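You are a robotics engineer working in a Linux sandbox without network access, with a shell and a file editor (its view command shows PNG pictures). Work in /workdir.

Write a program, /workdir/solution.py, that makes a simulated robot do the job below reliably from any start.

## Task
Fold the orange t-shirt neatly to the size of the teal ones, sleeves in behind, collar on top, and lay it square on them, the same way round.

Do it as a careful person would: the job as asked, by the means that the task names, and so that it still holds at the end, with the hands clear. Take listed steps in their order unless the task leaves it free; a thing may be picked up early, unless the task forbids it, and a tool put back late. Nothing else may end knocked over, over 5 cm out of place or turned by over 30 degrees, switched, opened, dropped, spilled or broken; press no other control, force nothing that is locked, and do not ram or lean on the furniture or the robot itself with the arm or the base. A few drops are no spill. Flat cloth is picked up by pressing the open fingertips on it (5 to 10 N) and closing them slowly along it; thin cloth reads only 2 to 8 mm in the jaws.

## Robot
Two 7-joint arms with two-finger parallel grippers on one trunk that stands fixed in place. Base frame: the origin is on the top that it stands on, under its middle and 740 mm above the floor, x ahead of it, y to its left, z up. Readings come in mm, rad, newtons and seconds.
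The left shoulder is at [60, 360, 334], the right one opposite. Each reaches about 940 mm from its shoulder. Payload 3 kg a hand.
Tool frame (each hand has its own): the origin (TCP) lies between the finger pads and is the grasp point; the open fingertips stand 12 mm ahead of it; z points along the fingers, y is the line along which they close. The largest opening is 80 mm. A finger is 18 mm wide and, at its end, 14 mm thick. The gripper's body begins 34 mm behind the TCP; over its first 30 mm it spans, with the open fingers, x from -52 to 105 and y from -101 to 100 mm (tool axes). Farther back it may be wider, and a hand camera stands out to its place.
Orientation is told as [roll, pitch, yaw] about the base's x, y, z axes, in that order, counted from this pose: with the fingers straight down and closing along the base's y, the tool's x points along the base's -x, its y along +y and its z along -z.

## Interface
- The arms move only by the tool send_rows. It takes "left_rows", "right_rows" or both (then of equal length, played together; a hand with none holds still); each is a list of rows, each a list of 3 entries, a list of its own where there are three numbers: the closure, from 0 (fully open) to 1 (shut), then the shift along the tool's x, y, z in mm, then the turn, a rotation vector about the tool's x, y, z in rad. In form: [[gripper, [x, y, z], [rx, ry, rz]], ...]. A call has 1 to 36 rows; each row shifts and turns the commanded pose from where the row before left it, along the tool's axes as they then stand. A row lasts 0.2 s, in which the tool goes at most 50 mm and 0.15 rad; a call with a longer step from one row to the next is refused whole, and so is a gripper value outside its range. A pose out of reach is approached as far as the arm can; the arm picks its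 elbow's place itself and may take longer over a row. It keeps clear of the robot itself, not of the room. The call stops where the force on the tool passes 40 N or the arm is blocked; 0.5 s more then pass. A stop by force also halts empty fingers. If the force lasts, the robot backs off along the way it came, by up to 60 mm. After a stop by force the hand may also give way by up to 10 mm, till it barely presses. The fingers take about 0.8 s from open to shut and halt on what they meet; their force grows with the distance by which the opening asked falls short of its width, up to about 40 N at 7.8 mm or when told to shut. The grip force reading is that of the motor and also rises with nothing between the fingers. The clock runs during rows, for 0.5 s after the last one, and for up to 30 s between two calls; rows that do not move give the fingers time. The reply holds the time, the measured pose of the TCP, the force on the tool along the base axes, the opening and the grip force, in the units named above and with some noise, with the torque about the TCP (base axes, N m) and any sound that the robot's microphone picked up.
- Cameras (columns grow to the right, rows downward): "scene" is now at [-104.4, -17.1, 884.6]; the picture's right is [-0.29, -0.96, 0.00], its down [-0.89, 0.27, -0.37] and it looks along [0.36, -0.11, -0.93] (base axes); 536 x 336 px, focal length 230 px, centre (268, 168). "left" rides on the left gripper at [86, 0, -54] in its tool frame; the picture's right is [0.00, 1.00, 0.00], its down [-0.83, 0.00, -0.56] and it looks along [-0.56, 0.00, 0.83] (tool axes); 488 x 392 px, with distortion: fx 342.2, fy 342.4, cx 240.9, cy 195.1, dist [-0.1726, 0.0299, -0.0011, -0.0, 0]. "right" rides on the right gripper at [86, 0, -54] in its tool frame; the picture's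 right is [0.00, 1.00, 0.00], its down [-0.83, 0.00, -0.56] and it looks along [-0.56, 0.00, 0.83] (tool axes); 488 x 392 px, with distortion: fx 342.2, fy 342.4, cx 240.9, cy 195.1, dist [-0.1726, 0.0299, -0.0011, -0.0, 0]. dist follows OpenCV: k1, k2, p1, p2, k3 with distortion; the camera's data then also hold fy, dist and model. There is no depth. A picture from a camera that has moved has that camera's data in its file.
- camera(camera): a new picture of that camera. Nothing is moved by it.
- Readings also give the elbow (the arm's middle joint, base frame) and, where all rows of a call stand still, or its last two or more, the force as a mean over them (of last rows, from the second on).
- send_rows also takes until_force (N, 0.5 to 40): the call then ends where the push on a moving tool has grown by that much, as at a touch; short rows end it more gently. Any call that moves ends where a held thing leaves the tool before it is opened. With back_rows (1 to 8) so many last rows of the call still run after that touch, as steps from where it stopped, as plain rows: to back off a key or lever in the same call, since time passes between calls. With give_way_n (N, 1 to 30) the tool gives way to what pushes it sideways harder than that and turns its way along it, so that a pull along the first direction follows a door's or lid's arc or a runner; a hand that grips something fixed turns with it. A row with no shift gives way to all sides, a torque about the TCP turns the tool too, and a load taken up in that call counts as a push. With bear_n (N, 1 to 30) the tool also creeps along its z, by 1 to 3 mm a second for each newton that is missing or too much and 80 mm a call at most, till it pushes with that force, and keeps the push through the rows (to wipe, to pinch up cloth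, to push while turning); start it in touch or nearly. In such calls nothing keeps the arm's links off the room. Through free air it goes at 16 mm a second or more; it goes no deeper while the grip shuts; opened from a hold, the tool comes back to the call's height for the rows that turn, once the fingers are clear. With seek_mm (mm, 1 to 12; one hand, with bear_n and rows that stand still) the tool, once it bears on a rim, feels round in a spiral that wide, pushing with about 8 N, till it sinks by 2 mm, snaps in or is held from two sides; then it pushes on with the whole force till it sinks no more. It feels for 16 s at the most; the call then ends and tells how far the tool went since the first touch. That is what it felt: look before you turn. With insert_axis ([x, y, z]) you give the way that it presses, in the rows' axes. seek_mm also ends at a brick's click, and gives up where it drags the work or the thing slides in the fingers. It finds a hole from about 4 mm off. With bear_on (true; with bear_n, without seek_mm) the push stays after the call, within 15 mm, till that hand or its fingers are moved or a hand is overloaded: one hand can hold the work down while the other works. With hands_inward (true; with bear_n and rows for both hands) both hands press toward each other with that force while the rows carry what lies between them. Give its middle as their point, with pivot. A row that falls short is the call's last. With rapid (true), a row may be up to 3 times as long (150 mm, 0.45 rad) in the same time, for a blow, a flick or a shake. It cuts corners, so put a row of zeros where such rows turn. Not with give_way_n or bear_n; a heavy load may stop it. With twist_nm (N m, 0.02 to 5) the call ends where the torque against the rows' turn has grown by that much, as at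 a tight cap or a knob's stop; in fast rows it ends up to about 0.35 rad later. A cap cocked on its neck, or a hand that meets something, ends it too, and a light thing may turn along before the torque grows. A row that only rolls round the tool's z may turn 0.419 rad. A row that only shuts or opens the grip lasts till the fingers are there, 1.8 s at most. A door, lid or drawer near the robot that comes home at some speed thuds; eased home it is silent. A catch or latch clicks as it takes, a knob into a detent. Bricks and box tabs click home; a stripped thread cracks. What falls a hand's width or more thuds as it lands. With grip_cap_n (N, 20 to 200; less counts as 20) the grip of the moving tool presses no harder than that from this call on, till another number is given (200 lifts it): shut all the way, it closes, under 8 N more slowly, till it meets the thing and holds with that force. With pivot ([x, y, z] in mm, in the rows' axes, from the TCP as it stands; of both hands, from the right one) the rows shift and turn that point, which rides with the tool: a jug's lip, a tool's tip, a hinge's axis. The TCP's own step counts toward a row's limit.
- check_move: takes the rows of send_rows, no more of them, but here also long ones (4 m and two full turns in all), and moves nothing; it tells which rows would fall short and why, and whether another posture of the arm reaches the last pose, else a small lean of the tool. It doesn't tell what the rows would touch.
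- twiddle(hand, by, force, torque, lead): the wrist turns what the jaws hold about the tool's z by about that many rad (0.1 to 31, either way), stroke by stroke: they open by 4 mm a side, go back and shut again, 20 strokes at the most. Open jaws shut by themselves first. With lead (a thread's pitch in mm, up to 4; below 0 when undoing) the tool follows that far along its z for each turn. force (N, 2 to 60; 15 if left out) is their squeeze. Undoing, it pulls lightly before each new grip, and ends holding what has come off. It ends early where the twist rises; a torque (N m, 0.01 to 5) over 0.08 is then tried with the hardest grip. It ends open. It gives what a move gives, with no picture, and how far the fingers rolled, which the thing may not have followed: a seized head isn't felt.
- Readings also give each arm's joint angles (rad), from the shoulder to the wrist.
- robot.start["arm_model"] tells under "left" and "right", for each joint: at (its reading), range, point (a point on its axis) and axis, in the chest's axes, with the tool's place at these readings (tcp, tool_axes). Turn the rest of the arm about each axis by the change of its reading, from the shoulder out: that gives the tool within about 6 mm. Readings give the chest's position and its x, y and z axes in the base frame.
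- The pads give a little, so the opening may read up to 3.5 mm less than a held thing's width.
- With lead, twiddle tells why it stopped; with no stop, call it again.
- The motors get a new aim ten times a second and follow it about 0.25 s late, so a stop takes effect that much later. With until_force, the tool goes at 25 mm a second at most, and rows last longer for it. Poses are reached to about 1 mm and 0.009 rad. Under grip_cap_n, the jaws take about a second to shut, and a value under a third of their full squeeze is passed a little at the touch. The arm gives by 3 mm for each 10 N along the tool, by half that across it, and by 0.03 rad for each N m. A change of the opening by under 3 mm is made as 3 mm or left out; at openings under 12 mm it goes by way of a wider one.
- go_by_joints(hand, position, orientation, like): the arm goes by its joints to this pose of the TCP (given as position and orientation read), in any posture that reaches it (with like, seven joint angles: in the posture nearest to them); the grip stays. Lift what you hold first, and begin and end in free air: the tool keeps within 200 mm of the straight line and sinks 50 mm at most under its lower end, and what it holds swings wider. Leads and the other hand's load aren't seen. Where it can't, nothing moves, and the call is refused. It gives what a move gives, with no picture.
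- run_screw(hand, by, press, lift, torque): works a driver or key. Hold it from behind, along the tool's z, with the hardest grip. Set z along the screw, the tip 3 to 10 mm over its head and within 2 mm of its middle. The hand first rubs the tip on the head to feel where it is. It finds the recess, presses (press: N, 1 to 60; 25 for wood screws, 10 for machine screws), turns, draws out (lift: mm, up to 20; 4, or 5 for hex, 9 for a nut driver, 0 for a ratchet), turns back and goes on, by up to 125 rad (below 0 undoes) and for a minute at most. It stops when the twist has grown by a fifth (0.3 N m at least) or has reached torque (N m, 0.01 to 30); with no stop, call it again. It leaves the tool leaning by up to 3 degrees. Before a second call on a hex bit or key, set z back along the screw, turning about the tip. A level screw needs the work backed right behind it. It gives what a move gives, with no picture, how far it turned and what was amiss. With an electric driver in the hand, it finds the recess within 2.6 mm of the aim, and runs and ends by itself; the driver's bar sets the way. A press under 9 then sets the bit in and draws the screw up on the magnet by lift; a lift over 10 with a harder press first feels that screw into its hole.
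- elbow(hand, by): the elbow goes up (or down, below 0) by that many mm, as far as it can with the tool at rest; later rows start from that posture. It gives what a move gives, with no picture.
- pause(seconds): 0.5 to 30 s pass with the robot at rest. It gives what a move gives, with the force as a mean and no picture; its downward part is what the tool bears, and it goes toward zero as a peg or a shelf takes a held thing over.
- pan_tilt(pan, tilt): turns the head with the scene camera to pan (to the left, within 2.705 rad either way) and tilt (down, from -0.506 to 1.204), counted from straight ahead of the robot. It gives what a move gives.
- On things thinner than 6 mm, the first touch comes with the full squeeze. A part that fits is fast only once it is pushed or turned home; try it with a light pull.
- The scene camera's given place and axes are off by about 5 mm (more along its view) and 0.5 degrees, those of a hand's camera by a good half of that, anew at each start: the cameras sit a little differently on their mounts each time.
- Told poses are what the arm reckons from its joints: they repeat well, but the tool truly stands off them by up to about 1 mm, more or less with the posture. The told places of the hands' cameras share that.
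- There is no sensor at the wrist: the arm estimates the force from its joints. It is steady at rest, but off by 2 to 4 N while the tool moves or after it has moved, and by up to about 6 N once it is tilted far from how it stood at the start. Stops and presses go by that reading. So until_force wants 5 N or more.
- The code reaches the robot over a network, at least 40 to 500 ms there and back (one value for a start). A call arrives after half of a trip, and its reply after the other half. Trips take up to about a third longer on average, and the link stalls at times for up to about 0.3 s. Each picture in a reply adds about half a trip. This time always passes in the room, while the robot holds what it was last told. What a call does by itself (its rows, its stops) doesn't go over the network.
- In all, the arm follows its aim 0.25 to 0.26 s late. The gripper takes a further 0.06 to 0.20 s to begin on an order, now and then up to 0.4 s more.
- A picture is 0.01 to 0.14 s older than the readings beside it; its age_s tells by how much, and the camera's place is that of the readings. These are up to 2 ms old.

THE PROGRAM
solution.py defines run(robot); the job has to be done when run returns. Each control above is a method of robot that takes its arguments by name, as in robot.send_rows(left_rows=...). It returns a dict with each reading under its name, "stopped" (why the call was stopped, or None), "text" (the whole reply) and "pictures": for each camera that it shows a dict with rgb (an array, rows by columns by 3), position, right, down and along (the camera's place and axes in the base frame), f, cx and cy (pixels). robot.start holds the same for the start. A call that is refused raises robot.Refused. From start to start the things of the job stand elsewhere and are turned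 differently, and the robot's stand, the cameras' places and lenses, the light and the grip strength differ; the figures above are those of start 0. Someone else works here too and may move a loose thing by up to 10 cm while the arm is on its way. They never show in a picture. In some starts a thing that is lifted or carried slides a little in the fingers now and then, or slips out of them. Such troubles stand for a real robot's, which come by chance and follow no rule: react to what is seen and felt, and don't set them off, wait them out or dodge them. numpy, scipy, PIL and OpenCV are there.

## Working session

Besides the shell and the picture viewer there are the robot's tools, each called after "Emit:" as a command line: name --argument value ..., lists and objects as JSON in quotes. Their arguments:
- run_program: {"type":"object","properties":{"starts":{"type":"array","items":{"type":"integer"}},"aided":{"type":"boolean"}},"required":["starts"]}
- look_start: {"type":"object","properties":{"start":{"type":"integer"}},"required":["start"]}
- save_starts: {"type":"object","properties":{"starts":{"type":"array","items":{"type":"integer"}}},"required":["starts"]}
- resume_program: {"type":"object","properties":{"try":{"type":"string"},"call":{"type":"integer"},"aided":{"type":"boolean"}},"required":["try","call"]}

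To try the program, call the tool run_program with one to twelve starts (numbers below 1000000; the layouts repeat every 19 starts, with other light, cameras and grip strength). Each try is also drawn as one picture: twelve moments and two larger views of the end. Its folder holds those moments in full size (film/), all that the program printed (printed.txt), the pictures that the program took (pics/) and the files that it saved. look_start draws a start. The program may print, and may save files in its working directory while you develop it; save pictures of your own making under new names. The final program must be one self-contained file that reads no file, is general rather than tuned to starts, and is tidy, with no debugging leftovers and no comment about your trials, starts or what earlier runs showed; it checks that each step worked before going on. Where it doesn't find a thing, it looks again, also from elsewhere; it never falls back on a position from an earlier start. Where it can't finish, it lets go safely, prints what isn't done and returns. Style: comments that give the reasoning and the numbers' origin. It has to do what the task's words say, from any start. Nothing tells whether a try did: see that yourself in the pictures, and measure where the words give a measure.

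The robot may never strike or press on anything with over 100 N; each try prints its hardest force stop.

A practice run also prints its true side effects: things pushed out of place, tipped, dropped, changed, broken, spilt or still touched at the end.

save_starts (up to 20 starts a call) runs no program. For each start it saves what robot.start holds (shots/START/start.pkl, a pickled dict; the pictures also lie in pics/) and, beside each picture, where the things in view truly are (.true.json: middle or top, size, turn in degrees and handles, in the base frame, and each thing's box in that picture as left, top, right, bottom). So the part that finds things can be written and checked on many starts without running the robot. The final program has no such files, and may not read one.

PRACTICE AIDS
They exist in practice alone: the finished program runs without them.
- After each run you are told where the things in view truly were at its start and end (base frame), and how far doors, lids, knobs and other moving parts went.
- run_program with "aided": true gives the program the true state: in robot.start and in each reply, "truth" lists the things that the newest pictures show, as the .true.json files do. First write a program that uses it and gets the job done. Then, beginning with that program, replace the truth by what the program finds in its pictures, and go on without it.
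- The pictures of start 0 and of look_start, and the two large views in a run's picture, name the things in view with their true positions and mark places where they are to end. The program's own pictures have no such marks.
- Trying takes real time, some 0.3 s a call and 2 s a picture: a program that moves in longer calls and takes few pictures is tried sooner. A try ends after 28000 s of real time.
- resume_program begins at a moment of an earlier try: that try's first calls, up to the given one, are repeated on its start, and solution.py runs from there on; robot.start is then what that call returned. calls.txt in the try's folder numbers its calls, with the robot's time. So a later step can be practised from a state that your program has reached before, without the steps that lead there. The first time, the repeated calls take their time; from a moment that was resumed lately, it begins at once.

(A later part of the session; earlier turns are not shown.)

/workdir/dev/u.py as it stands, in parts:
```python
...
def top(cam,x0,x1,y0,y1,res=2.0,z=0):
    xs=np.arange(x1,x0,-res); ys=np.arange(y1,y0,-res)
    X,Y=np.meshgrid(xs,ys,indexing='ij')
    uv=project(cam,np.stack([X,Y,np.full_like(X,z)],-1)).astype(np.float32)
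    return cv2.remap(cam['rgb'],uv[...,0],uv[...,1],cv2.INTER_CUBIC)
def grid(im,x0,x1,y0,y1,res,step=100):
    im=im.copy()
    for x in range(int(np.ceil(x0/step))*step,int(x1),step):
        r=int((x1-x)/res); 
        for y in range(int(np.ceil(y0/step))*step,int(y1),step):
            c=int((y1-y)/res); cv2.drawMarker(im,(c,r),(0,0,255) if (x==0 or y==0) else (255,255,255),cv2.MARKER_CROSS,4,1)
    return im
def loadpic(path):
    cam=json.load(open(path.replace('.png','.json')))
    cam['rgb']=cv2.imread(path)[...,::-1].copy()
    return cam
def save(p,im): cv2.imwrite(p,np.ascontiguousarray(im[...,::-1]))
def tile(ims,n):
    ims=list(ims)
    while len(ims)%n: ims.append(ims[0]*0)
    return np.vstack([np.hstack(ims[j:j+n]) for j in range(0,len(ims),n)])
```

```bash
cd /workdir; ls runs | tail -20; for s in 0 1 6 10 14 16; do echo "== $s"; cut -c1-190 runs/044_start$s/log.txt 2>/dev/null || find runs/044_start$s -name log.txt; done | head -230; cat dev/v2.py dev/lg.sh
```

```text
042_start5
042_start6
042_start7
042_start8
042_start9
043_start10
043_start11
043_start12
043_start13
043_start14
043_start15
043_start16
043_start17
043_start18
044_start0
044_start1
044_start10
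044_start14
044_start16
044_start6
== 0
pan_ t=1.4 r=1 
jump t=4.0 r=4 l [440 480 320] F0 g79.9 u-143 q[-0.3 -0.5 -0.   2.5 -0.   1.1 -0.8] 
jump t=6.1 r=6 r [400   0 440] F-1 g79.9 u21 q[0.3 0.1 0.3 1.6 0.3 1.9 0.7] 
pic right [[279, -39, 3], [229, -75, 2], [191, -12, 1], [291, -177, 2]] [191.0, -110.0, 2.0] 0.22 65.0
pic scene [[279, -39, 3], [229, -75, 2], [191, -12, 1], [291, -177, 2]] [191.0, -110.0, 2.0] 0.22 65.0
edge 496.0 True -67.0
jump t=9.0 r=11 r [411 -67 440] F-1 g79.9 u-6 q[0.3 0.  0.3 1.7 0.3 1.9 0.6] 
pic right [[279, -39, 3], [229, -75, 2], [191, -12, 1], [291, -177, 2]] [191.0, -110.0, 2.0] 0.22 65.0
jump t=11.3 r=14 r [341 -75 380] F-1 g79.9 u-47 q[ 0.9 -0.2 -0.2  2.1  0.3  1.7  0.6] 
pic right [[279, -39, 3], [229, -75, 2], [191, -12, 1], [291, -177, 2]] [191.0, -110.0, 2.0] 0.22 65.0
jump t=14.7 r=19 r [ 294 -166  120] F0 g79.9 u-74 q[ 0.5 -0.2  0.3  2.9 -0.4  0.6 -0.8] 
pic right [[279, -39, 3], [229, -75, 2], [191, -12, 1], [291, -177, 2]] [191.0, -110.0, 2.0] 0.22 65.0
send t=17.5 r=36 r [ 294 -167   17] F0 g32.1 u56 q[ 0.4  0.2  0.2  2.8 -1.1  0.4 -0.3] 
send t=18.9 r=50 r [ 294 -168    5] F6 g31.9 u69 q[ 0.4  0.3  0.2  2.8 -1.2  0.4 -0.2] 
send t=24.7 r=98 r [ 295 -167    5] F4 g4.1 u69 q[ 0.4  0.3  0.2  2.8 -1.2  0.4 -0.2] 
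send t=32.9 r=212 r [ 339 -341   87] F0 g3.8 u-48 q[ 0.3 -0.1 -0.3  2.9 -0.   0.6 -1.5] 
send t=33.9 r=225 r [ 340 -367   60] F0 g3.8 u-7 q[ 0.3  0.  -0.3  2.9  0.   0.5 -1.6] 
jump t=36.9 r=259 l [411 -27 420] F0 g79.9 u43 q[0.5 0.2 0.2 1.6 0.3 1.8 0.7] 
pic left [[333, -112, 4], [406, 26, 2], [265, 59, 1], [337, -373, 53]] [252.0, -172.0, 2.0] 0.41 67.0
jump t=42.0 r=329 l [258  55 120] F0 g79.9 u-32 q[ 0.9 -0.1  0.1  2.8  0.   0.4 -2. ] 
pic left [[333, -112, 4], [406, 26, 2], [265, 59, 1], [337, -373, 53]] [252.0, -172.0, 2.0] 0.41 67.0
send t=44.1 r=360 l [257  55  14] F0 g36.2 u41 q[ 1.   0.3  0.   2.8 -0.   0.1 -2. ] 
send t=45.7 r=381 l [258  54   4] F10 g35.9 u48 q[ 1.   0.3  0.   2.8 -0.   0.  -2. ] 
send t=48.1 r=412 l [258  54   4] F9 g4.3 u49 q[ 1.   0.3  0.   2.8 -0.   0.  -2. ] 
== cuffs
send t=54.0 r=491 l [556 149 400] F2 g3.8 u-23 q[ 1.1 -0.1 -0.6  1.9 -0.1  1.3 -1.1] r [ 557 -282  401] F0 g4.1 u-64 q[ 0.3 -0.2 -0.2  2.1 -0.   1.3 -1.4] 
send t=59.1 r=554 l [170  33  45] F0 g3.8 u-7 q[ 1.5  0.1 -0.2  2.9  0.2  0.1 -0.5] r [ 169 -167   46] F0 g3.8 u17 q[ 0.8  0.1  0.   2.9  0.7  0.8 -1.4] 
send t=61.1 r=575 l [175  58 135] F0 g44.0 u-15 q[ 1.5 -0.3 -0.4  3.  -0.2  0.5 -0.2] r [ 175 -192  135] F-1 g43.7 u-83 q[ 0.7 -0.3 -0.   3.   0.4  1.1 -1.2] 
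== hem
jump t=65.1 r=585 l [440 479 320] F-2 g44.0 u-143 q[-0.3 -0.5 -0.   2.5  0.   1.1 -0.8] 
jump t=68.5 r=589 r [411 -67 440] F-1 g43.7 u-8 q[0.5 0.  0.  1.7 0.3 1.9 0.6] 
pic right [[419, -151, 11], [388, 151, 13], [160, 46, 21], [151, -162, 10]] [225.0, -45.0, 2.0] 0.51 59.0
jump t=71.6 r=593 r [ 400 -297  260] F-1 g43.7 u-176 q[ 0.2 -0.6 -0.   2.8  0.   0.9 -0.6] 
jump t=74.1 r=596 l [374 134 120] F1 g44.0 u-25 q[ 0.6 -0.1  0.   2.8 -0.   0.4 -0.2] 
jump t=76.2 r=599 r [ 403 -143  120] F0 g43.7 u-13 q[ 0.5 -0.   0.   2.7 -0.   0.4 -0.4] 
send t=77.8 r=602 l [374 135  14] F0 g35.9 u72 q[ 0.6  0.3 -0.   2.7  0.   0.1 -0.2] r [ 401 -143   14] F1 g35.9 u83 q[ 0.5  0.3  0.   2.7 -0.1  0.1 -0.3] 
send t=79.2 r=613 l [374 134   3] F2 g35.9 u82 q[ 0.6  0.4  0.   2.7  0.   0.1 -0.2] r [ 402 -142    3] F2 g35.9 u93 q[ 0.5  0.4  0.   2.7 -0.1  0.1 -0.3] 
send t=80.7 r=622 l [375 134   5] F2 g35.9 u81 q[ 0.6  0.4  0.   2.7  0.   0.1 -0.2] r [ 402 -142    3] F2 g35.9 u94 q[ 0.5  0.4  0.   2.7 -0.1  0.1 -0.3] stopped in row 2 (left hand): the f
send t=86.5 r=650 l [375 133   3] F4 g4.3 u83 q[ 0.6  0.4  0.   2.7  0.   0.1 -0.2] r [ 402 -142    3] F3 g2.4 u95 q[ 0.5  0.4  0.   2.7 -0.   0.1 -0.3] 
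send t=92.1 r=693 l [555  75 498] F-0 g3.0 u3 q[ 0.3  0.   0.2  1.6 -0.   1.5 -1. ] r [ 555 -209  500] F-1 g2.2 u-51 q[ 0.2 -0.1  0.1  1.8  0.   1.5 -1.3] 
send t=100.1 r=764 l [199  76  58] F0 g3.0 u19 q[ 0.8  0.1  0.2  2.7  0.6  0.7 -1.2] r [ 199 -210   59] F-1 g2.2 u9 q[ 0.3  0.1  0.2  2.9  0.5  0.9 -1.4] 
send t=101.4 r=780 l [166  76  29] F1 g3.0 u46 q[ 0.8  0.2  0.3  2.7  0.8  0.6 -1.3] r [ 169 -209   32] F0 g2.2 u44 q[ 0.4  0.2  0.3  2.9  0.5  0.8 -1.5] stopped in row 2 (right hand): the f
TROUBLE stopped in row 2 (right hand): the force on the tool passed its limit at 40 N (the readings are from after the stop); the commanded pose is now the measured one
pic scene [[168, -205, 28], [171, 84, 22], [391, 157, 9], [363, -260, 27]] [448.0, -76.0, 2.0] 0.67 43.0
== 1
pan_ t=1.4 r=1 
jump t=3.6 r=3 l [440 481 320] F1 g79.9 u-143 q[-0.3 -0.5 -0.   2.5 -0.   1.1 -0.8] 
jump t=5.7 r=6 r [400   0 440] F-1 g79.9 u18 q[0.5 0.1 0.2 1.6 0.3 1.9 0.7] 
pic right [[281, 49, 3], [220, 40, 2], [216, 114, 1], [228, -79, 2]] [171.0, 27.0, 2.0] 0.22 65.0
pic scene [[281, 49, 3], [220, 40, 2], [216, 114, 1], [228, -79, 2]] [171.0, 27.0, 2.0] 0.22 65.0
edge 493.0 True 0.0
pic right [[281, 49, 3], [220, 40, 2], [216, 114, 1], [228, -79, 2]] [171.0, 27.0, 2.0] 0.22 65.0
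jump t=8.5 r=11 r [334  42 380] F1 g79.9 u-0 q[0.6 0.  0.2 1.9 0.4 1.7 0.7] 
pic right [[281, 49, 3], [220, 40, 2], [216, 114, 1], [228, -79, 2]] [171.0, 27.0, 2.0] 0.22 65.0
jump t=11.5 r=15 r [238 -66 121] F-1 g79.9 u-40 q[ 1.  -0.2  0.1  2.9  0.   0.4 -0.4] 
pic right [[281, 49, 3], [220, 40, 2], [216, 114, 1], [228, -79, 2]] [171.0, 27.0, 2.0] 0.22 65.0
send t=13.6 r=24 r [237 -66  14] F0 g31.8 u37 q[ 1.   0.3  0.   2.8 -0.1  0.  -0.4] 
send t=15.0 r=41 r [238 -65   6] F18 g31.8 u45 q[ 1.   0.3  0.   2.8 -0.1 -0.  -0.4] 
send t=20.7 r=101 r [238 -64   5] F11 g3.3 u44 q[ 1.   0.3  0.   2.8 -0.1 -0.  -0.4] 
send t=28.7 r=211 r [ 339 -273   88] F-0 g3.0 u-37 q[ 0.7 -0.1 -0.5  2.9 -0.1  0.5 -1.2] 
send t=29.6 r=224 r [ 340 -300   60] F-1 g3.0 u-7 q[ 0.7  0.  -0.5  2.9  0.   0.5 -1.4] 
jump t=32.5 r=256 l [408  40 421] F3 g79.9 u7 q[0.2 0.1 0.4 1.7 0.3 1.8 0.6] 
pic left [[320, 7, 6], [360, 62, 2], [253, 146, 3], [339, -309, 58]] [314.0, -80.0, 2.0] 0.41 72.0
jump t=35.7 r=299 l [421 117 121] F0 g79.9 u6 q[ 0.5  0.1  0.1  2.6 -0.   0.5 -0.2] 
pic left [[320, 7, 6], [360, 62, 2], [253, 146, 3], [339, -309, 58]] [314.0, -80.0, 2.0] 0.41 72.0
send t=37.7 r=326 l [421 117  14] F0 g35.9 u90 q[ 0.6  0.4  0.   2.6 -0.   0.2 -0.2] 
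send t=39.0 r=346 l [421 117   5] F11 g35.9 u99 q[ 0.6  0.4  0.   2.6  0.   0.2 -0.2] 
send t=40.4 r=368 l [422 116   5] F10 g3.3 u98 q[ 0.6  0.4  0.   2.6 -0.   0.2 -0.2] 
== cuffs
send t=45.4 r=427 l [553 214 400] F-1 g3.3 u-56 q[ 0.2 -0.2  0.1  2.   0.   1.3 -1.3] r [ 554 -214  400] F-1 g3.0 u-48 q[ 0.7 -0.2 -0.4  2.  -0.1  1.3 -1.2] 
send t=50.8 r=490 l [169  99  44] F3 g3.3 u16 q[ 0.6  0.1  0.4  2.9  0.7  0.5 -1.2] r [ 170 -100   45] F1 g3.0 u-0 q[ 1.2  0.1 -0.1  2.9  0.8  0.5 -1.3] 
send t=53.1 r=520 l [174 125 135] F2 g43.3 u-104 q[ 0.6 -0.4  0.4  3.   0.6  0.9 -1.1] r [ 175 -125  135] F0 g44.4 u-56 q[ 1.1 -0.4 -0.2  3.   0.4  0.8 -0.9] 
== hem
jump t=55.5 r=531 l [440 481 320] F1 g43.3 u-143 q[-0.3 -0.5 -0.   2.5 -0.   1.1 -0.8] 
jump t=58.8 r=535 r [408  -1 440] F0 g44.4 u26 q[0.4 0.1 0.2 1.6 0.3 1.9 0.7] 
pic right [[348, 36, 2], [246, 167, 19], [222, 231, 1], [171, -132, 12]] [251.0, -13.0, 2.0] 0.32 65.0
TROUBLE the hem does not lie open
pic scene [[348, 36, 2], [246, 167, 19], [222, 231, 1], [171, -132, 12]] [251.0, -13.0, 2.0] 0.32 65.0
== 6
pan_ t=1.1 r=1 
jump t=3.2 r=3 l [440 480 320] F1 g80.0 u-143 q[-0.3 -0.5 -0.   2.5  0.   1.1 -0.8] 
jump t=5.2 r=5 r [400   0 440] F0 g80.0 u23 q[0.3 0.1 0.4 1.6 0.3 1.9 0.7] 
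pic right [[239, 54, 3], [197, 9, 2], [148, 64, 1], [278, -79, 2]] [167.0, -32.0, 2.0] 0.22 65.0
pic scene [[239, 54, 3], [197, 9, 2], [148, 64, 1], [278, -79, 2]] [167.0, -32.0, 2.0] 0.22 65.0
edge 442.0 True 0.0
jump t=7.0 r=9 r [357   0 440] F-0 g80.0 u-12 q[ 0.6 -0.   0.1  1.8  0.4  1.8  0.7] 
pic right [[239, 54, 3], [197, 9, 2], [148, 64, 1], [278, -79, 2]] [167.0, -32.0, 2.0] 0.22 65.0
jump t=8.5 r=11 r [308  13 380] F0 g80.0 u-24 q[ 1.  -0.1 -0.2  2.   0.4  1.6  0.7] 
pic right [[239, 54, 3], [197, 9, 2], [148, 64, 1], [278, -79, 2]] [167.0, -32.0, 2.0] 0.22 65.0
jump t=12.2 r=17 r [277 -66 120] F1 g80.0 u-29 q[ 1.  -0.1 -0.   2.8 -0.   0.4 -1.3] 
pic right [[239, 54, 3], [197, 9, 2], [148, 64, 1], [278, -79, 2]] [167.0, -32.0, 2.0] 0.22 65.0
send t=13.5 r=24 r [277 -65  14] F1 g32.0 u44 q[ 1.   0.3 -0.   2.8  0.   0.1 -1.3] 
send t=14.7 r=38 r [277 -65   4] F7 g31.7 u53 q[ 0.9  0.3 -0.   2.8  0.   0.  -1.3] 
send t=20.2 r=96 r [278 -64   4] F9 g3.2 u52 q[ 1.   0.3 -0.   2.8  0.   0.  -1.3] 
send t=28.0 r=210 r [ 338 -273   87] F2 g2.9 u-39 q[ 0.6 -0.1 -0.3  2.9 -0.   0.5 -1.3] 
send t=28.7 r=220 r [ 341 -300   60] F-0 g2.9 u-6 q[ 0.5  0.  -0.3  2.9  0.   0.5 -1.4] 
jump t=31.4 r=252 l [357  40 420] F1 g80.0 u-28 q[ 0.8 -0.1 -0.2  1.9  0.3  1.8  0.6] 
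pic left [[291, -82, 2], [322, 82, 3], [296, 108, 1], [340, -310, 59]] [288.0, -96.0, 2.0] 0.32 68.0
jump t=35.9 r=313 l [298 116 120] F1 g80.0 u-48 q[ 0.8 -0.2 -0.   2.9  0.   0.4 -2. ] 
pic left [[291, -82, 2], [322, 82, 3], [296, 108, 1], [340, -310, 59]] [288.0, -96.0, 2.0] 0.32 68.0
send t=37.3 r=335 l [297 115  15] F2 g35.8 u50 q[ 0.8  0.3  0.   2.9  0.   0.  -2.1] 
send t=38.4 r=354 l [298 115   7] F17 g35.2 u59 q[ 0.8  0.3  0.   2.8  0.  -0.  -2.1] 
send t=40.2 r=384 l [299 113   7] F17 g5.1 u57 q[ 0.8  0.3  0.   2.8  0.  -0.  -2. ] 
== cuffs
send t=45.5 r=453 l [502 215 400] F2 g3.8 u-77 q[ 0.9 -0.3 -0.5  2.2 -0.2  1.3 -1.1] r [ 502 -214  400] F0 g2.9 u-89 q[ 0.6 -0.3 -0.2  2.2 -0.1  1.3 -1.2] 
send t=51.2 r=526 l [170 100  44] F1 g3.5 u13 q[ 0.8  0.1  0.3  2.9  0.7  0.5 -1.2] r [ 170 -100   45] F-0 g2.9 u3 q[ 1.1  0.1 -0.   2.9  0.8  0.5 -1.2] 
send t=53.0 r=547 l [175 124 134] F0 g43.5 u-92 q[ 0.7 -0.3  0.3  3.   0.6  0.9 -1.1] r [ 176 -125  134] F-0 g44.2 u-68 q[ 1.  -0.3 -0.   3.   0.4  0.8 -1. ] 
== hem
jump t=55.3 r=553 l [440 480 320] F1 g43.5 u-143 q[-0.3 -0.5 -0.   2.5  0.   1.1 -0.8] 
jump t=58.3 r=556 r [357   0 440] F-1 g44.2 u-11 q[ 0.7 -0.  -0.1  1.8  0.4  1.8  0.7] 
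pic right [[299, 15, 2], [281, 216, 7], [159, 97, 1], [163, -102, 1]] [225.0, 19.0, 13.0] 0.26 73.0
TROUBLE the hem does not lie open
pic scene [[299, 15, 2], [281, 216, 7], [159, 97, 1], [163, -102, 1]] [225.0, 19.0, 13.0] 0.26 73.0
== 10
pan_ t=1.3 r=2 
jump t=2.8 r=3 l [440 480 320] F0 g80.0 u-143 q[-0.3 -0.5 -0.   2.5 -0.   1.1 -0.8] 
jump t=4.6 r=5 r [400   0 440] F1 g80.0 u19 q[0.4 0.1 0.2 1.6 0.3 1.9 0.7] 
pic right [[230, 165, 3], [192, 117, 2], [138, 167, 1], [280, 37, 1]] [166.0, 73.0, 2.0] 0.21 65.0
pic scene [[230, 165, 3], [192, 117, 2], [138, 167, 1], [280, 37, 1]] [166.0, 73.0, 2.0] 0.21 65.0
edge 447.0 True 0.0
jump t=6.5 r=9 r [361   0 440] F0 g80.0 u-9 q[0.4 0.  0.2 1.8 0.4 1.8 0.7] 
pic right [[230, 165, 3], [192, 117, 2], [138, 167, 1], [280, 37, 1]] [166.0, 73.0, 2.0] 0.21 65.0
jump t=8.2 r=12 r [303 129 380] F0 g80.0 u40 q[0.6 0.2 0.4 1.7 0.4 1.6 0.9] 
pic right [[230, 165, 3], [192, 117, 2], [138, 167, 1], [280, 37, 1]] [166.0, 73.0, 2.0] 0.21 65.0
jump t=12.2 r=17 r [282  52 120] F2 g80.0 u12 q[ 1.   0.1  0.1  2.5 -0.   0.5 -1.2] 
pic right [[230, 165, 3], [192, 117, 2], [138, 167, 1], [280, 37, 1]] [166.0, 73.0, 2.0] 0.21 65.0
send t=14.0 r=25 r [282  52  14] F1 g31.9 u60 q[ 1.   0.4  0.   2.5 -0.1  0.2 -1.1] 
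send t=15.3 r=40 r [282  53   5] F11 g31.9 u61 q[ 1.   0.5  0.   2.5 -0.   0.2 -1.2] 
send t=21.0 r=101 r [282  53   3] F7 g3.5 u61 q[ 1.1  0.5  0.   2.5 -0.   0.2 -1.2] 
send t=29.1 r=219 r [ 340 -300   60] F0 g3.2 u-8 q[ 0.7  0.  -0.5  2.9  0.   0.5 -1.4] 
jump t=31.9 r=254 l [362  40 420] F-1 g80.0 u-24 q[ 0.9 -0.1 -0.2  1.9  0.3  1.8  0.6] 
pic left [[291, 30, 20], [339, 62, 1], [277, 153, 1], [332, -308, 56]] [266.0, -68.0, 2.0] 0.38 69.0
jump t=35.0 r=298 l [354 108 120] F0 g80.0 u-21 q[ 0.8 -0.1 -0.1  2.8 -0.   0.4  0.5] 
pic left [[291, 30, 20], [339, 62, 1], [277, 153, 1], [332, -308, 56]] [266.0, -68.0, 2.0] 0.38 69.0
send t=36.7 r=324 l [355 107  14] F1 g35.6 u63 q[ 0.8  0.3 -0.   2.7  0.1  0.1  0.4] 
send t=38.0 r=344 l [355 107   6] F14 g35.4 u73 q[0.7 0.4 0.  2.7 0.1 0.1 0.4] 
send t=39.7 r=375 l [355 105   6] F12 g5.3 u71 q[ 0.8  0.4 -0.   2.7  0.1  0.1  0.4] 
== cuffs
send t=45.4 r=448 l [507 215 400] F-1 g4.8 u-94 q[ 0.3 -0.3  0.   2.2  0.   1.2 -1.3] r [ 507 -215  401] F1 g3.2 u-83 q[ 0.7 -0.3 -0.3  2.2 -0.1  1.3 -1.2] 
send t=50.9 r=519 l [170 100  45] F-2 g4.8 u14 q[ 0.7  0.1  0.4  2.9  0.7  0.5 -1.2] r [171 -99  45] F-0 g3.1 u2 q[ 1.2  0.1 -0.1  2.9  0.8  0.5 -1.2] 
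send t=52.7 r=540 l [175 125 134] F-3 g43.8 u-99 q[ 0.6 -0.4  0.4  3.   0.6  0.9 -1.1] r [ 175 -125  134] F-1 g44.0 u-63 q[ 1.1 -0.3 -0.1  3.   0.4  0.8 -1. ] 
== hem
jump t=55.3 r=549 l [440 481 320] F-1 g43.8 u-143 q[-0.3 -0.5 -0.   2.5 -0.   1.1 -0.8] 
jump t=58.4 r=553 r [362   0 440] F-1 g44.0 u-9 q[0.7 0.  0.  1.8 0.4 1.8 0.7] 
pic right [[235, 76, 1], [216, 139, 36], [166, 145, 1], [153, -95, 35]] [227.0, 27.0, 15.0] 0.26 76.0
TROUBLE the hem does not lie open
pic scene [[235, 76, 1], [216, 139, 36], [166, 145, 1], [153, -95, 35]] [227.0, 27.0, 15.0] 0.26 76.0
== 14
pan_ t=1.7 r=2 
jump t=3.2 r=3 l [440 480 320] F-1 g80.0 u-143 q[-0.3 -0.5 -0.   2.5 -0.   1.1 -0.8] 
jump t=5.4 r=6 r [400   0 440] F1 g80.0 u21 q[0.4 0.1 0.3 1.6 0.3 1.9 0.7] 
pic right [[154, 144, 3], [104, 108, 2], [66, 171, 1], [166, 6, 2]] [66.0, 73.0, 2.0] 0.22 65.0
pic scene [[154, 144, 3], [104, 108, 2], [66, 171, 1], [166, 6, 2]] [66.0, 73.0, 2.0] 0.22 65.0
edge 396.0 True 0.0
jump t=8.3 r=11 r [340   0 440] F1 g80.0 u-20 q[ 0.9 -0.  -0.2  1.8  0.4  1.8  0.7] 
pic right [[154, 144, 3], [104, 108, 2], [66, 171, 1], [166, 6, 2]] [66.0, 73.0, 2.0] 0.22 65.0
jump t=10.7 r=15 r [300 110 380] F0 g80.0 u26 q[0.5 0.1 0.4 1.8 0.4 1.6 0.9] 
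pic right [[154, 144, 3], [104, 108, 2], [66, 171, 1], [166, 6, 2]] [66.0, 73.0, 2.0] 0.22 65.0
jump t=14.2 r=19 r [168  16 120] F0 g80.0 u-14 q[ 1.3 -0.   0.   2.8 -0.   0.4 -0.6] 
pic right [[154, 144, 3], [104, 108, 2], [66, 171, 1], [166, 6, 2]] [66.0, 73.0, 2.0] 0.22 65.0
send t=16.3 r=28 r [168  16  14] F1 g31.8 u22 q[ 1.3  0.3  0.   2.7 -0.1  0.1 -0.6] 
send t=17.8 r=45 r [168  17   3] F13 g31.6 u26 q[ 1.2  0.4  0.   2.7 -0.1  0.1 -0.6] 
send t=23.6 r=107 r [168  17   3] F7 g2.6 u26 q[ 1.2  0.4  0.   2.7 -0.1  0.1 -0.6] 
send t=31.8 r=226 r [ 335 -274   87] F-0 g2.6 u-37 q[ 0.8 -0.1 -0.6  2.9 -0.1  0.5 -1.2] 
send t=32.9 r=241 r [ 340 -300   60] F1 g2.6 u-7 q[ 0.9  0.  -0.6  2.9  0.   0.5 -1.4] 
jump t=35.8 r=274 l [340  40 420] F-2 g80.0 u-37 q[ 0.8 -0.1 -0.1  2.   0.3  1.8  0.7] 
pic left [[252, -19, 2], [331, 76, 1], [189, 140, 2], [340, -309, 58]] [249.0, -86.0, 2.0] 0.46 70.0
jump t=41.5 r=351 l [348 127 120] F0 g80.0 u-33 q[ 0.8 -0.1 -0.1  2.8 -0.   0.4 -2.4] 
pic left [[252, -19, 2], [331, 76, 1], [189, 140, 2], [340, -308, 58]] [249.0, -86.0, 2.0] 0.46 70.0
send t=43.6 r=383 l [348 126  14] F-2 g35.6 u65 q[ 0.7  0.3  0.   2.8 -0.   0.1 -2.4] 
send t=45.0 r=402 l [348 126   6] F15 g35.4 u74 q[ 0.6  0.3  0.   2.8 -0.   0.  -2.4] 
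send t=50.8 r=468 l [349 124   7] F12 g7.4 u73 q[ 0.7  0.3  0.   2.8 -0.   0.  -2.4] 
== cuffs
send t=56.8 r=542 l [456 215 401] F-1 g4.0 u-103 q[ 0.9 -0.5 -0.5  2.3 -0.2  1.3 -1. ] r [ 457 -214  400] F1 g2.6 u-105 q[ 0.8 -0.5 -0.4  2.3 -0.2  1.3 -1.1] 
send t=62.7 r=595 l [170 101  46] F-1 g3.8 u14 q[ 0.6  0.1  0.5  2.9  0.7  0.5 -1.2] r [170 -99  45] F1 g2.6 u-4 q[ 1.4  0.1 -0.3  2.9  0.8  0.6 -1.3] 
send t=64.7 r=612 l [175 125 135] F0 g43.8 u-106 q[ 0.6 -0.4  0.4  3.   0.6  0.9 -1.1] r [ 175 -124  135] F1 g43.6 u-46 q[ 1.2 -0.4 -0.3  3.   0.3  0.8 -0.9] 
== hem
jump t=67.1 r=618 l [439 481 320] F1 g43.8 u-144 q[-0.3 -0.5 -0.   2.5 -0.   1.1 -0.8] 
jump t=70.2 r=622 r [340   0 440] F2 g43.6 u-19 q[ 1.  -0.1 -0.3  1.8  0.4  1.8  0.7] 
pic right [[182, 50, 2], [177, 125, 20], [190, 155, 2], [159, -106, 7]] [222.0, -10.0, 2.0] 0.23 75.0
TROUBLE the hem does not lie open
pic scene [[182, 50, 2], [177, 125, 20], [190, 155, 2], [159, -106, 7]] [222.0, -10.0, 2.0] 0.23 75.0
== 16
pan_ t=1.1 r=1 
jump t=3.1 r=3 l [440 480 320] F1 g79.9 u-143 q[-0.3 -0.5 -0.   2.5 -0.   1.1 -0.8] 
jump t=5.0 r=5 r [400   0 439] F-1 g79.9 u18 q[0.4 0.1 0.2 1.6 0.3 1.9 0.7] 
pic right [[260, 74, 3], [222, 26, 2], [168, 76, 1], [310, -55, 2]] [196.0, -18.0, 2.0] 0.22 65.0
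pic scene [[260, 74, 3], [222, 26, 2], [168, 76, 1], [310, -55, 2]] [196.0, -18.0, 2.0] 0.22 65.0
edge 494.0 True 0.0
pic right [[260, 74, 3], [222, 26, 2], [168, 76, 1], [310, -55, 2]] [196.0, -18.0, 2.0] 0.22 65.0
jump t=7.6 r=10 r [330  29 380] F0 g79.9 u-10 q[0.5 0.  0.3 1.9 0.4 1.7 0.7] 
pic right [[260, 74, 3], [222, 26, 2], [168, 76, 1], [310, -55, 2]] [196.0, -18.0, 2.0] 0.22 65.0
jump t=11.5 r=14 r [307 -46 120] F1 g79.9 u-17 q[ 0.6 -0.   0.4  2.7  0.   0.4 -1.3] 
pic right [[260, 74, 3], [222, 26, 2], [168, 76, 1], [310, -55, 2]] [196.0, -18.0, 2.0] 0.22 65.0
send t=13.3 r=22 r [307 -46  14] F1 g32.4 u75 q[ 0.7  0.4  0.2  2.7 -0.4  0.1 -1. ] 
send t=14.6 r=38 r [308 -46   3] F4 g32.4 u81 q[ 0.7  0.4  0.1  2.7 -0.4  0.1 -1. ] 
send t=15.7 r=49 r [308 -46   2] F7 g32.0 u81 q[ 0.7  0.4  0.1  2.7 -0.4  0.1 -1. ] 
send t=17.4 r=67 r [309 -45   3] F9 g2.9 u81 q[ 0.7  0.4  0.1  2.7 -0.4  0.1 -1. ] 
send t=25.2 r=185 r [ 339 -274   87] F1 g2.9 u-42 q[ 0.2 -0.1  0.1  2.9  0.1  0.5 -1.3] 
send t=26.1 r=205 r [ 341 -299   60] F1 g2.9 u-7 q[ 0.2  0.   0.   2.9 -0.   0.5 -1.4] 
jump t=28.9 r=254 l [409  40 419] F2 g79.9 u7 q[0.2 0.1 0.3 1.7 0.3 1.8 0.6] 
pic left [[312, 4, 2], [386, 88, 1], [263, 154, 1], [340, -303, 62]] [292.0, -86.0, 2.0] 0.41 69.0
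jump t=34.0 r=350 l [385 129 120] F2 g79.9 u-19 q[ 0.3 -0.   0.4  2.7  0.   0.4 -2.3] 
pic left [[312, 4, 2], [386, 88, 1], [263, 154, 1], [340, -303, 62]] [292.0, -86.0, 2.0] 0.41 69.0
send t=35.9 r=385 l [385 129  14] F2 g36.4 u91 q[ 0.4  0.3  0.2  2.7 -0.4  0.1 -2. ] 
send t=37.1 r=408 l [386 128   6] F15 g36.0 u98 q[ 0.4  0.4  0.1  2.7 -0.4  0.1 -2. ] 
send t=42.8 r=484 l [387 127   6] F14 g6.5 u98 q[ 0.4  0.4  0.1  2.7 -0.4  0.1 -2. ] 
== cuffs
send t=47.9 r=556 l [554 215 400] F0 g4.7 u-52 q[ 0.5 -0.1 -0.2  2.  -0.   1.3 -1.3] r [ 554 -215  401] F0 g2.9 u-54 q[ 0.2 -0.1  0.   2.   0.   1.3 -1.3] 
send t=52.8 r=602 l [170 100  44] F3 g4.3 u6 q[ 1.   0.1  0.1  2.9  0.8  0.5 -1.2] r [170 -99  45] F1 g2.9 u13 q[ 0.7  0.1  0.3  2.9  0.7  0.5 -1.2] 
send t=55.0 r=621 l [175 125 134] F0 g44.3 u-77 q[ 0.9 -0.3  0.1  3.   0.5  0.8 -1. ] r [ 175 -125  135] F-0 g43.6 u-96 q[ 0.7 -0.4  0.3  3.   0.6  0.9 -1.1] 
== hem
jump t=57.8 r=629 l [440 480 320] F1 g44.3 u-143 q[-0.3 -0.5 -0.   2.5 -0.   1.1 -0.8] 
jump t=61.1 r=634 r [410   0 440] F-0 g43.6 u27 q[0.4 0.1 0.2 1.6 0.3 1.9 0.7] 
pic right [[320, 39, 2], [207, 110, 30], [239, 171, 5], [148, -86, 9]] [170.0, -8.0, 2.0] 0.24 68.0
TROUBLE the hem does not lie open
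pic scene [[320, 39, 2], [207, 110, 30], [239, 171, 5], [148, -86, 9]] [170.0, -8.0, 2.0] 0.24 68.0
import sys,glob,os,json
from u import *
# v2.py RUN res box first [all]: one row of rectified high hand-camera pictures per start
os.path.exists("/tmp/m0.png") and os.remove("/tmp/m0.png")
res=float(sys.argv[2]); box=[float(v) for v in sys.argv[3].split(',')]; first=int(sys.argv[4]); ims=[]
for run in sys.argv[1].split(','):
  for d in sorted(glob.glob(f'/workdir/runs/{run}*')):
    cs=[(p,loadpic(p)) for p in sorted(glob.glob(f'{d}/pics/*.png')) if '/000' not in p]
    cs=[(p,c) for k,(p,c) in enumerate(cs) if ('scene' not in p and c['position'][2]>330 and c['along'][2]<-.9) or ('scene' in p and (k==len(cs)-1 or len(sys.argv)>5))]
    for p,c in cs[first:]:
      im=grid(top(c,*box,res,5),*box,res); cv2.putText(im,d.split('/')[-1].replace('_start','/')+':'+p.split('/')[-1][:5],(3,14),0,.5,(0,0,255),1); ims.append(im)
save('/tmp/m0.png',tile(ims,min(len(ims),max(1,1700//ims[0].shape[1]))))
for d in /workdir/runs/$1*; do echo "== $d"; grep -v '^jump' $d/log.txt | sed 's/q\[[^]]*\]//g; s/  */ /g' | cut -c1-${2:-170} | tail -${3:-1000}; done
```

```bash
cd /workdir/dev; python - <<'E'
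import sys,glob,os,json
from u import *
ims=[]
for s in (0,1,6,10,14,16):
    d=f'/workdir/runs/044_start{s}'
    ps=[p for p in sorted(glob.glob(f'{d}/pics/*left.png')) if '/000' not in p]
    for p in ps:
        c=loadpic(p)
        if c['position'][2]>330:
            box=(130,500,-330,220)
            im=grid(top(c,*box,1.0,5),*box,1.0); cv2.putText(im,str(s),(3,14),0,.5,(0,0,255),1); ims.append(im)
save('/tmp/m0.png',tile(ims,3))
E
```

```text
(no output)
```

View /tmp/m0.png

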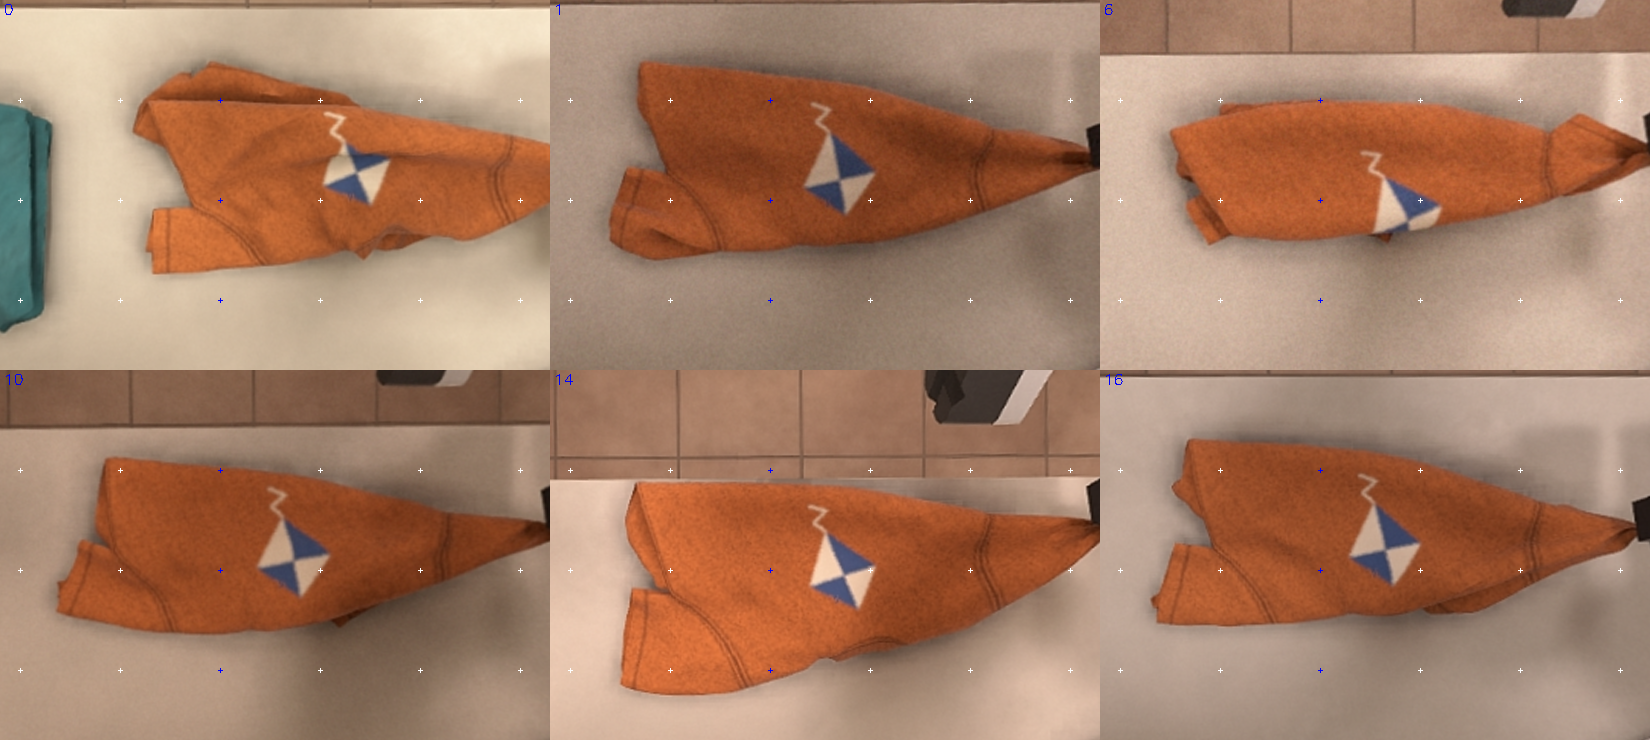

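```bash
cd /workdir/dev; cat e23.py e24.py e25.py e16.py; grep -n "def arc" -A22 lib2.py; grep -n "def ori" -A16 lib2.py; grep -n "def drop" -A12 lib2.py; cat u.py
```

```text
def flip(b,h,p,yc,u0,z1,loss):
    sg=np.sign(p[1]-yc); d=(0,-sg); R=ori()
    b.park(other(h)); b.jump(h,[*p,110],R); b.pinch({h:(p,R)},gap=50)
    W=arc(p,R,d,abs(p[1]-yc)-u0,z1,.65,loss)
    b.go({h:W+drop(W[-1],d,R)},step=35)
def job(robot):
    b=Bot(robot); yc=-17
    flip(b,'left',V(345,-192),yc,72,36,12)
    flip(b,'right',V(355,148),yc,72,36,12)
    b.look('right',x=390)
def job(robot):
    b=Bot(robot); yc=-8; w=64
    b.park('right')
    R={h:turn((0,sg),.2)@ori(0,0,-sg*np.pi/2) for h,sg in SG.items()}; P={h:V(436,yc+sg*w) for h,sg in SG.items()}
    for h in SG: b.jump(h,[400,yc+SG[h]*150,200],R[h])
    b.go({h:[([*P[h],90],)] for h in SG})
    b.pinch({h:(P[h],R[h]) for h in SG},gap=56)
    def two(pts,**k): b.go({h:[([x,yc+sg*w,z],turn((1,0),t)@R[h]) for x,z,t in pts] for h,sg in SG.items()},**k)
    xh=190
    two([(430,60,0),(350,250,0),(280,450,0),(xh-30,450,0)],step=36); b.pic('scene')
    two([(xh-20,420,0),(xh+60,350,0),(xh+200,240,0),(xh+310,150,0)],step=30); b.pic('scene'); b.pic('left')
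    two([(xh+250,175,0),(xh+160,170,0),(xh+95,125,0),(xh+62,70,-.15),(xh+50,40,-.25)],step=30)
    b.go({h:[(None,None,.45),(b.aim[h][0]+[-25,0,25],),(b.aim[h][0]+[-25,SG[h]*30,110],R[h])] for h in SG},tol=30)
    b.look('right',x=390)
def job(robot):
    b=Bot(robot); yc=-8; w=64
    R={h:turn((0,sg),.2)@ori(0,0,-sg*np.pi/2) for h,sg in SG.items()}
    def two(pts,**k): b.go({h:[([x,yc+sg*w,z],turn((1,0),t)@R[h]) for x,z,t in pts] for h,sg in SG.items()},**k)
    xh=270
    two([(430,60,0),(380,250,0),(330,450,0),(xh,440,0)],step=36); b.pic('scene')
    two([(xh+10,410,0),(xh+70,350,0),(xh+200,240,0),(xh+310,150,0)],step=30); b.pic('scene'); b.pic('left')
    two([(xh+250,175,0),(xh+160,170,0),(xh+95,125,0),(xh+62,70,-.15),(xh+50,40,-.25)],step=30)
    b.go({h:[(None,None,.45),(b.aim[h][0]+[-25,0,25],),(b.aim[h][0]+[-25,SG[h]*30,110],R[h])] for h in SG},tol=30)
    b.look('right',x=430)
def job(robot):
    b=Bot(robot); h='left'; R=ori()
    p=V(330,108)
    b.jump(h,[*p,120],R); b.pinch({h:(p,R)},gap=56)
    C=V(300,484); a=-.38; e=C+85*way(a+np.pi/2)
    def P(x,y,z,yaw): return ([x,y,z],ease(h,[x,y,z],ori(0,0,yaw),way(yaw+np.pi/2)))
    b.go({h:[P(330,130,20,0),P(320,260,30,0),P(318,330,75,0),P(318,390,100,0)]},step=25); b.pic('scene')
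    b.go({h:[P(320,460,90,-.1),P(328,520,75,-.28)]},step=25); b.pic('scene')
    b.go({h:[P(*e,54,a),(None,None,.3),P(*(e+15*way(a+np.pi/2)),80,a),P(*e,150,a)]},step=25)
    b.jump(h,[400,480,380],ori(0,.75,0)); b.pic(h)
110:def arc(p,R,d,Lf,z1,t1=.6,loss=10):
111-    p=V(*p); d=V(*d); c=p+d*Lf; L=Lf-loss; a1=np.pi-np.arcsin(min(z1/L,.9)); out=[]
112-    for f in np.linspace(0,1,7)[1:]:
113-        a=a1*f; r=Lf-loss*f; out.append(([*(c-d*r*np.cos(a)),3*(1-f)+r*np.sin(a)],turn(d,t1*f)@R))
114-    return out
115-def drop(w,d,R,gap=36):
116-    x=V(*w[0]); d=V(*d,0); return [(None,None,1-gap/80),(x+d*25+[0,0,25],),(x+d*35+[0,0,90],R)]
117-def run(robot):
118-    try: job(robot)
119-    except Short as e: log('ABORT',e); robot.camera(camera='scene')
120-def pair(h,p,t0=0,yaw=np.pi/2):
121-    """closing along x, camera outward; the wrist leans away from the robot as far as the elbow needs"""
122-    for t in np.arange(t0,.8,.03):
123-        R=turn((1,0),t)@ori(0,0,-SG[h]*yaw)
124-        if posture(h,p,R)[3]<2.92: break
125-    return R
126-def two(b,pts,yc=0,**k):
127-    W={}
128-    for h,sg in SG.items():
129-        W[h]=[]; last=b.aim[h][0]
130-        for x,w,z,*t in pts:
131-            q=V(x,yc+sg*w,z); n=int(np.ceil(np.linalg.norm(q-last)/110))
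132-            W[h]+=[(last+(q-last)*j/n,pair(h,last+(q-last)*j/n,*t)) for j in range(1,n+1)]; last=q
6:def ori(roll=0,pitch=0,yaw=0): return Rot.from_euler('xyz',[roll,pitch,yaw]).as_matrix()@R0
7-def rpy(R): return Rot.from_matrix(R@R0).as_euler('xyz')
8-def log(*a):
9-    with open('log.txt','a') as f: print(*a,file=f)
10-SH={'left':np.array([60.,360]),'right':np.array([60.,-360])}
11-def other(h): return 'left' if h=='right' else 'right'
12-def V(*a): return np.array(a,float)
13-def unit(v): v=np.array(v,float); return v/np.linalg.norm(v)
14-def ang(v): return float(np.arctan2(v[1],v[0]))
15-def way(a): return V(np.cos(a),np.sin(a))
16-def wrap(a): return (a+np.pi)%(2*np.pi)-np.pi
17-def turn(d,t): return Rot.from_rotvec(t*V(-d[1],d[0],0)).as_matrix()
18-def posture(h,p,R):
19-    f=V(*p)-219*R[:,2]-[*SH[h],334]; a=ang(f); lean=np.arctan2(-R[:2,2]@way(a),-R[2,2])
20-    r=np.hypot(f[0],f[1])-88*np.cos(lean); z=f[2]+88*np.sin(lean); D=np.hypot(r,z); A,B=326.6,392.8
21-    ac=lambda c: np.arccos(np.clip(c,-1,1))
22-    q4=np.pi+.467-ac((A*A+B*B-D*D)/(2*A*B)); q2=np.pi/2-np.arctan2(z,r)-ac((A*A+D*D-B*B)/(2*A*D))-.255
115:def drop(w,d,R,gap=36):
116-    x=V(*w[0]); d=V(*d,0); return [(None,None,1-gap/80),(x+d*25+[0,0,25],),(x+d*35+[0,0,90],R)]
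117-def run(robot):
118-    try: job(robot)
119-    except Short as e: log('ABORT',e); robot.camera(camera='scene')
120-def pair(h,p,t0=0,yaw=np.pi/2):
121-    """closing along x, camera outward; the wrist leans away from the robot as far as the elbow needs"""
122-    for t in np.arange(t0,.8,.03):
123-        R=turn((1,0),t)@ori(0,0,-SG[h]*yaw)
124-        if posture(h,p,R)[3]<2.92: break
125-    return R
126-def two(b,pts,yc=0,**k):
127-    W={}
import numpy as np, cv2, pickle, json
def project(cam,P):
    P=np.asarray(P,float); d=P-np.array(cam['position'])
    x=d@np.array(cam['right']); y=d@np.array(cam['down']); z=d@np.array(cam['along'])
    zz=np.maximum(z,1e-3); x=x/zz; y=y/zz
    r2=x*x+y*y
    if 'dist' in cam:
        k1,k2,p1,p2,k3=cam['dist']; k=1+k1*r2+k2*r2*r2+k3*r2**3
        x,y=x*k+2*p1*x*y+p2*(r2+2*x*x), y*k+p1*(r2+2*y*y)+2*p2*x*y
    u=cam['cx']+cam['f']*x; v=cam['cy']+cam.get('fy',cam['f'])*y
    bad=(z<1)|(r2>(1.3 if 'dist' in cam else 9))
    return np.stack([np.where(bad,-1e4,u),np.where(bad,-1e4,v)],-1)
def top(cam,x0,x1,y0,y1,res=2.0,z=0):
    xs=np.arange(x1,x0,-res); ys=np.arange(y1,y0,-res)
    X,Y=np.meshgrid(xs,ys,indexing='ij')
    uv=project(cam,np.stack([X,Y,np.full_like(X,z)],-1)).astype(np.float32)
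    return cv2.remap(cam['rgb'],uv[...,0],uv[...,1],cv2.INTER_CUBIC)
def grid(im,x0,x1,y0,y1,res,step=100):
    im=im.copy()
    for x in range(int(np.ceil(x0/step))*step,int(x1),step):
        r=int((x1-x)/res); 
        for y in range(int(np.ceil(y0/step))*step,int(y1),step):
            c=int((y1-y)/res); cv2.drawMarker(im,(c,r),(0,0,255) if (x==0 or y==0) else (255,255,255),cv2.MARKER_CROSS,4,1)
    return im
def loadpic(path):
    cam=json.load(open(path.replace('.png','.json')))
    cam['rgb']=cv2.imread(path)[...,::-1].copy()
    return cam
def save(p,im): cv2.imwrite(p,np.ascontiguousarray(im[...,::-1]))
def tile(ims,n):
    ims=list(ims)
    while len(ims)%n: ims.append(ims[0]*0)
    return np.vstack([np.hstack(ims[j:j+n]) for j in range(0,len(ims),n)])
```

```bash
cd /workdir/dev; cat v.py; python v.py 038 1.3 60,560,-330,330 5 0; cp /tmp/m0.png /tmp/a.png; python v.py 040 1.3 60,560,-330,330 5 0;  cp /tmp/m0.png /tmp/b.png; ls ../runs/038*/pics ../runs/040*/pics
```

```text
import sys,glob,os
from u import *
# v.py RUN[,RUN] res box z [first]: rectified hand pictures, plus zoomed scene pictures
os.path.exists("/tmp/m0.png") and os.remove("/tmp/m0.png")
res=float(sys.argv[2]); box=[float(v) for v in sys.argv[3].split(',')]; z=float(sys.argv[4]) if len(sys.argv)>4 else 0
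first=int(sys.argv[5]) if len(sys.argv)>5 else 1
ims=[]
for run in sys.argv[1].split(','):
  for d in sorted(glob.glob(f'/workdir/runs/{run}*')):
    ps=sorted(glob.glob(f'{d}/pics/*.png'))
    ps=[p for p in ps if not p.split('/')[-1].startswith('000')]
    for p in ps[first:]:
      n=p.split('/')[-1]
      im=grid(top(loadpic(p),*box,res,z),*box,res); cv2.putText(im,d.split('/')[-1].replace('_start','/')+':'+n[:5],(3,14),0,.5,(0,0,255),1); ims.append(im)
save('/tmp/m0.png',tile(ims,min(len(ims),max(1,1700//ims[0].shape[1]))))
../runs/038_start13/pics:
080_right.json
080_right.png

../runs/040_start13/pics:
094_scene.json
094_scene.png
096_scene.json
096_scene.png
097_left.json
097_left.png
103_right.json
103_right.png
```

```bash
cd /workdir/dev; python - <<'E'
from u import *
import glob
ims=[]
box=(80,560,-300,280)
for p in [sorted(glob.glob('../runs/037_start13/pics/*right.png'))[-1],'../runs/038_start13/pics/080_right.png','../runs/040_start13/pics/103_right.png',sorted(glob.glob('../runs/036_start13/pics/*right.png'))[-1],sorted(glob.glob('../runs/044_start0/pics/*right.png'))[-1],sorted(glob.glob('../runs/044_start0/pics/*scene.png'))[-1]]:
    im=grid(top(loadpic(p),*box,1.05,5),*box,1.05); cv2.putText(im,p[8:],(3,14),0,.5,(0,0,255),1); ims.append(im)
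save('/tmp/m0.png',tile(ims,3))
E
```

```text
(no output)
```

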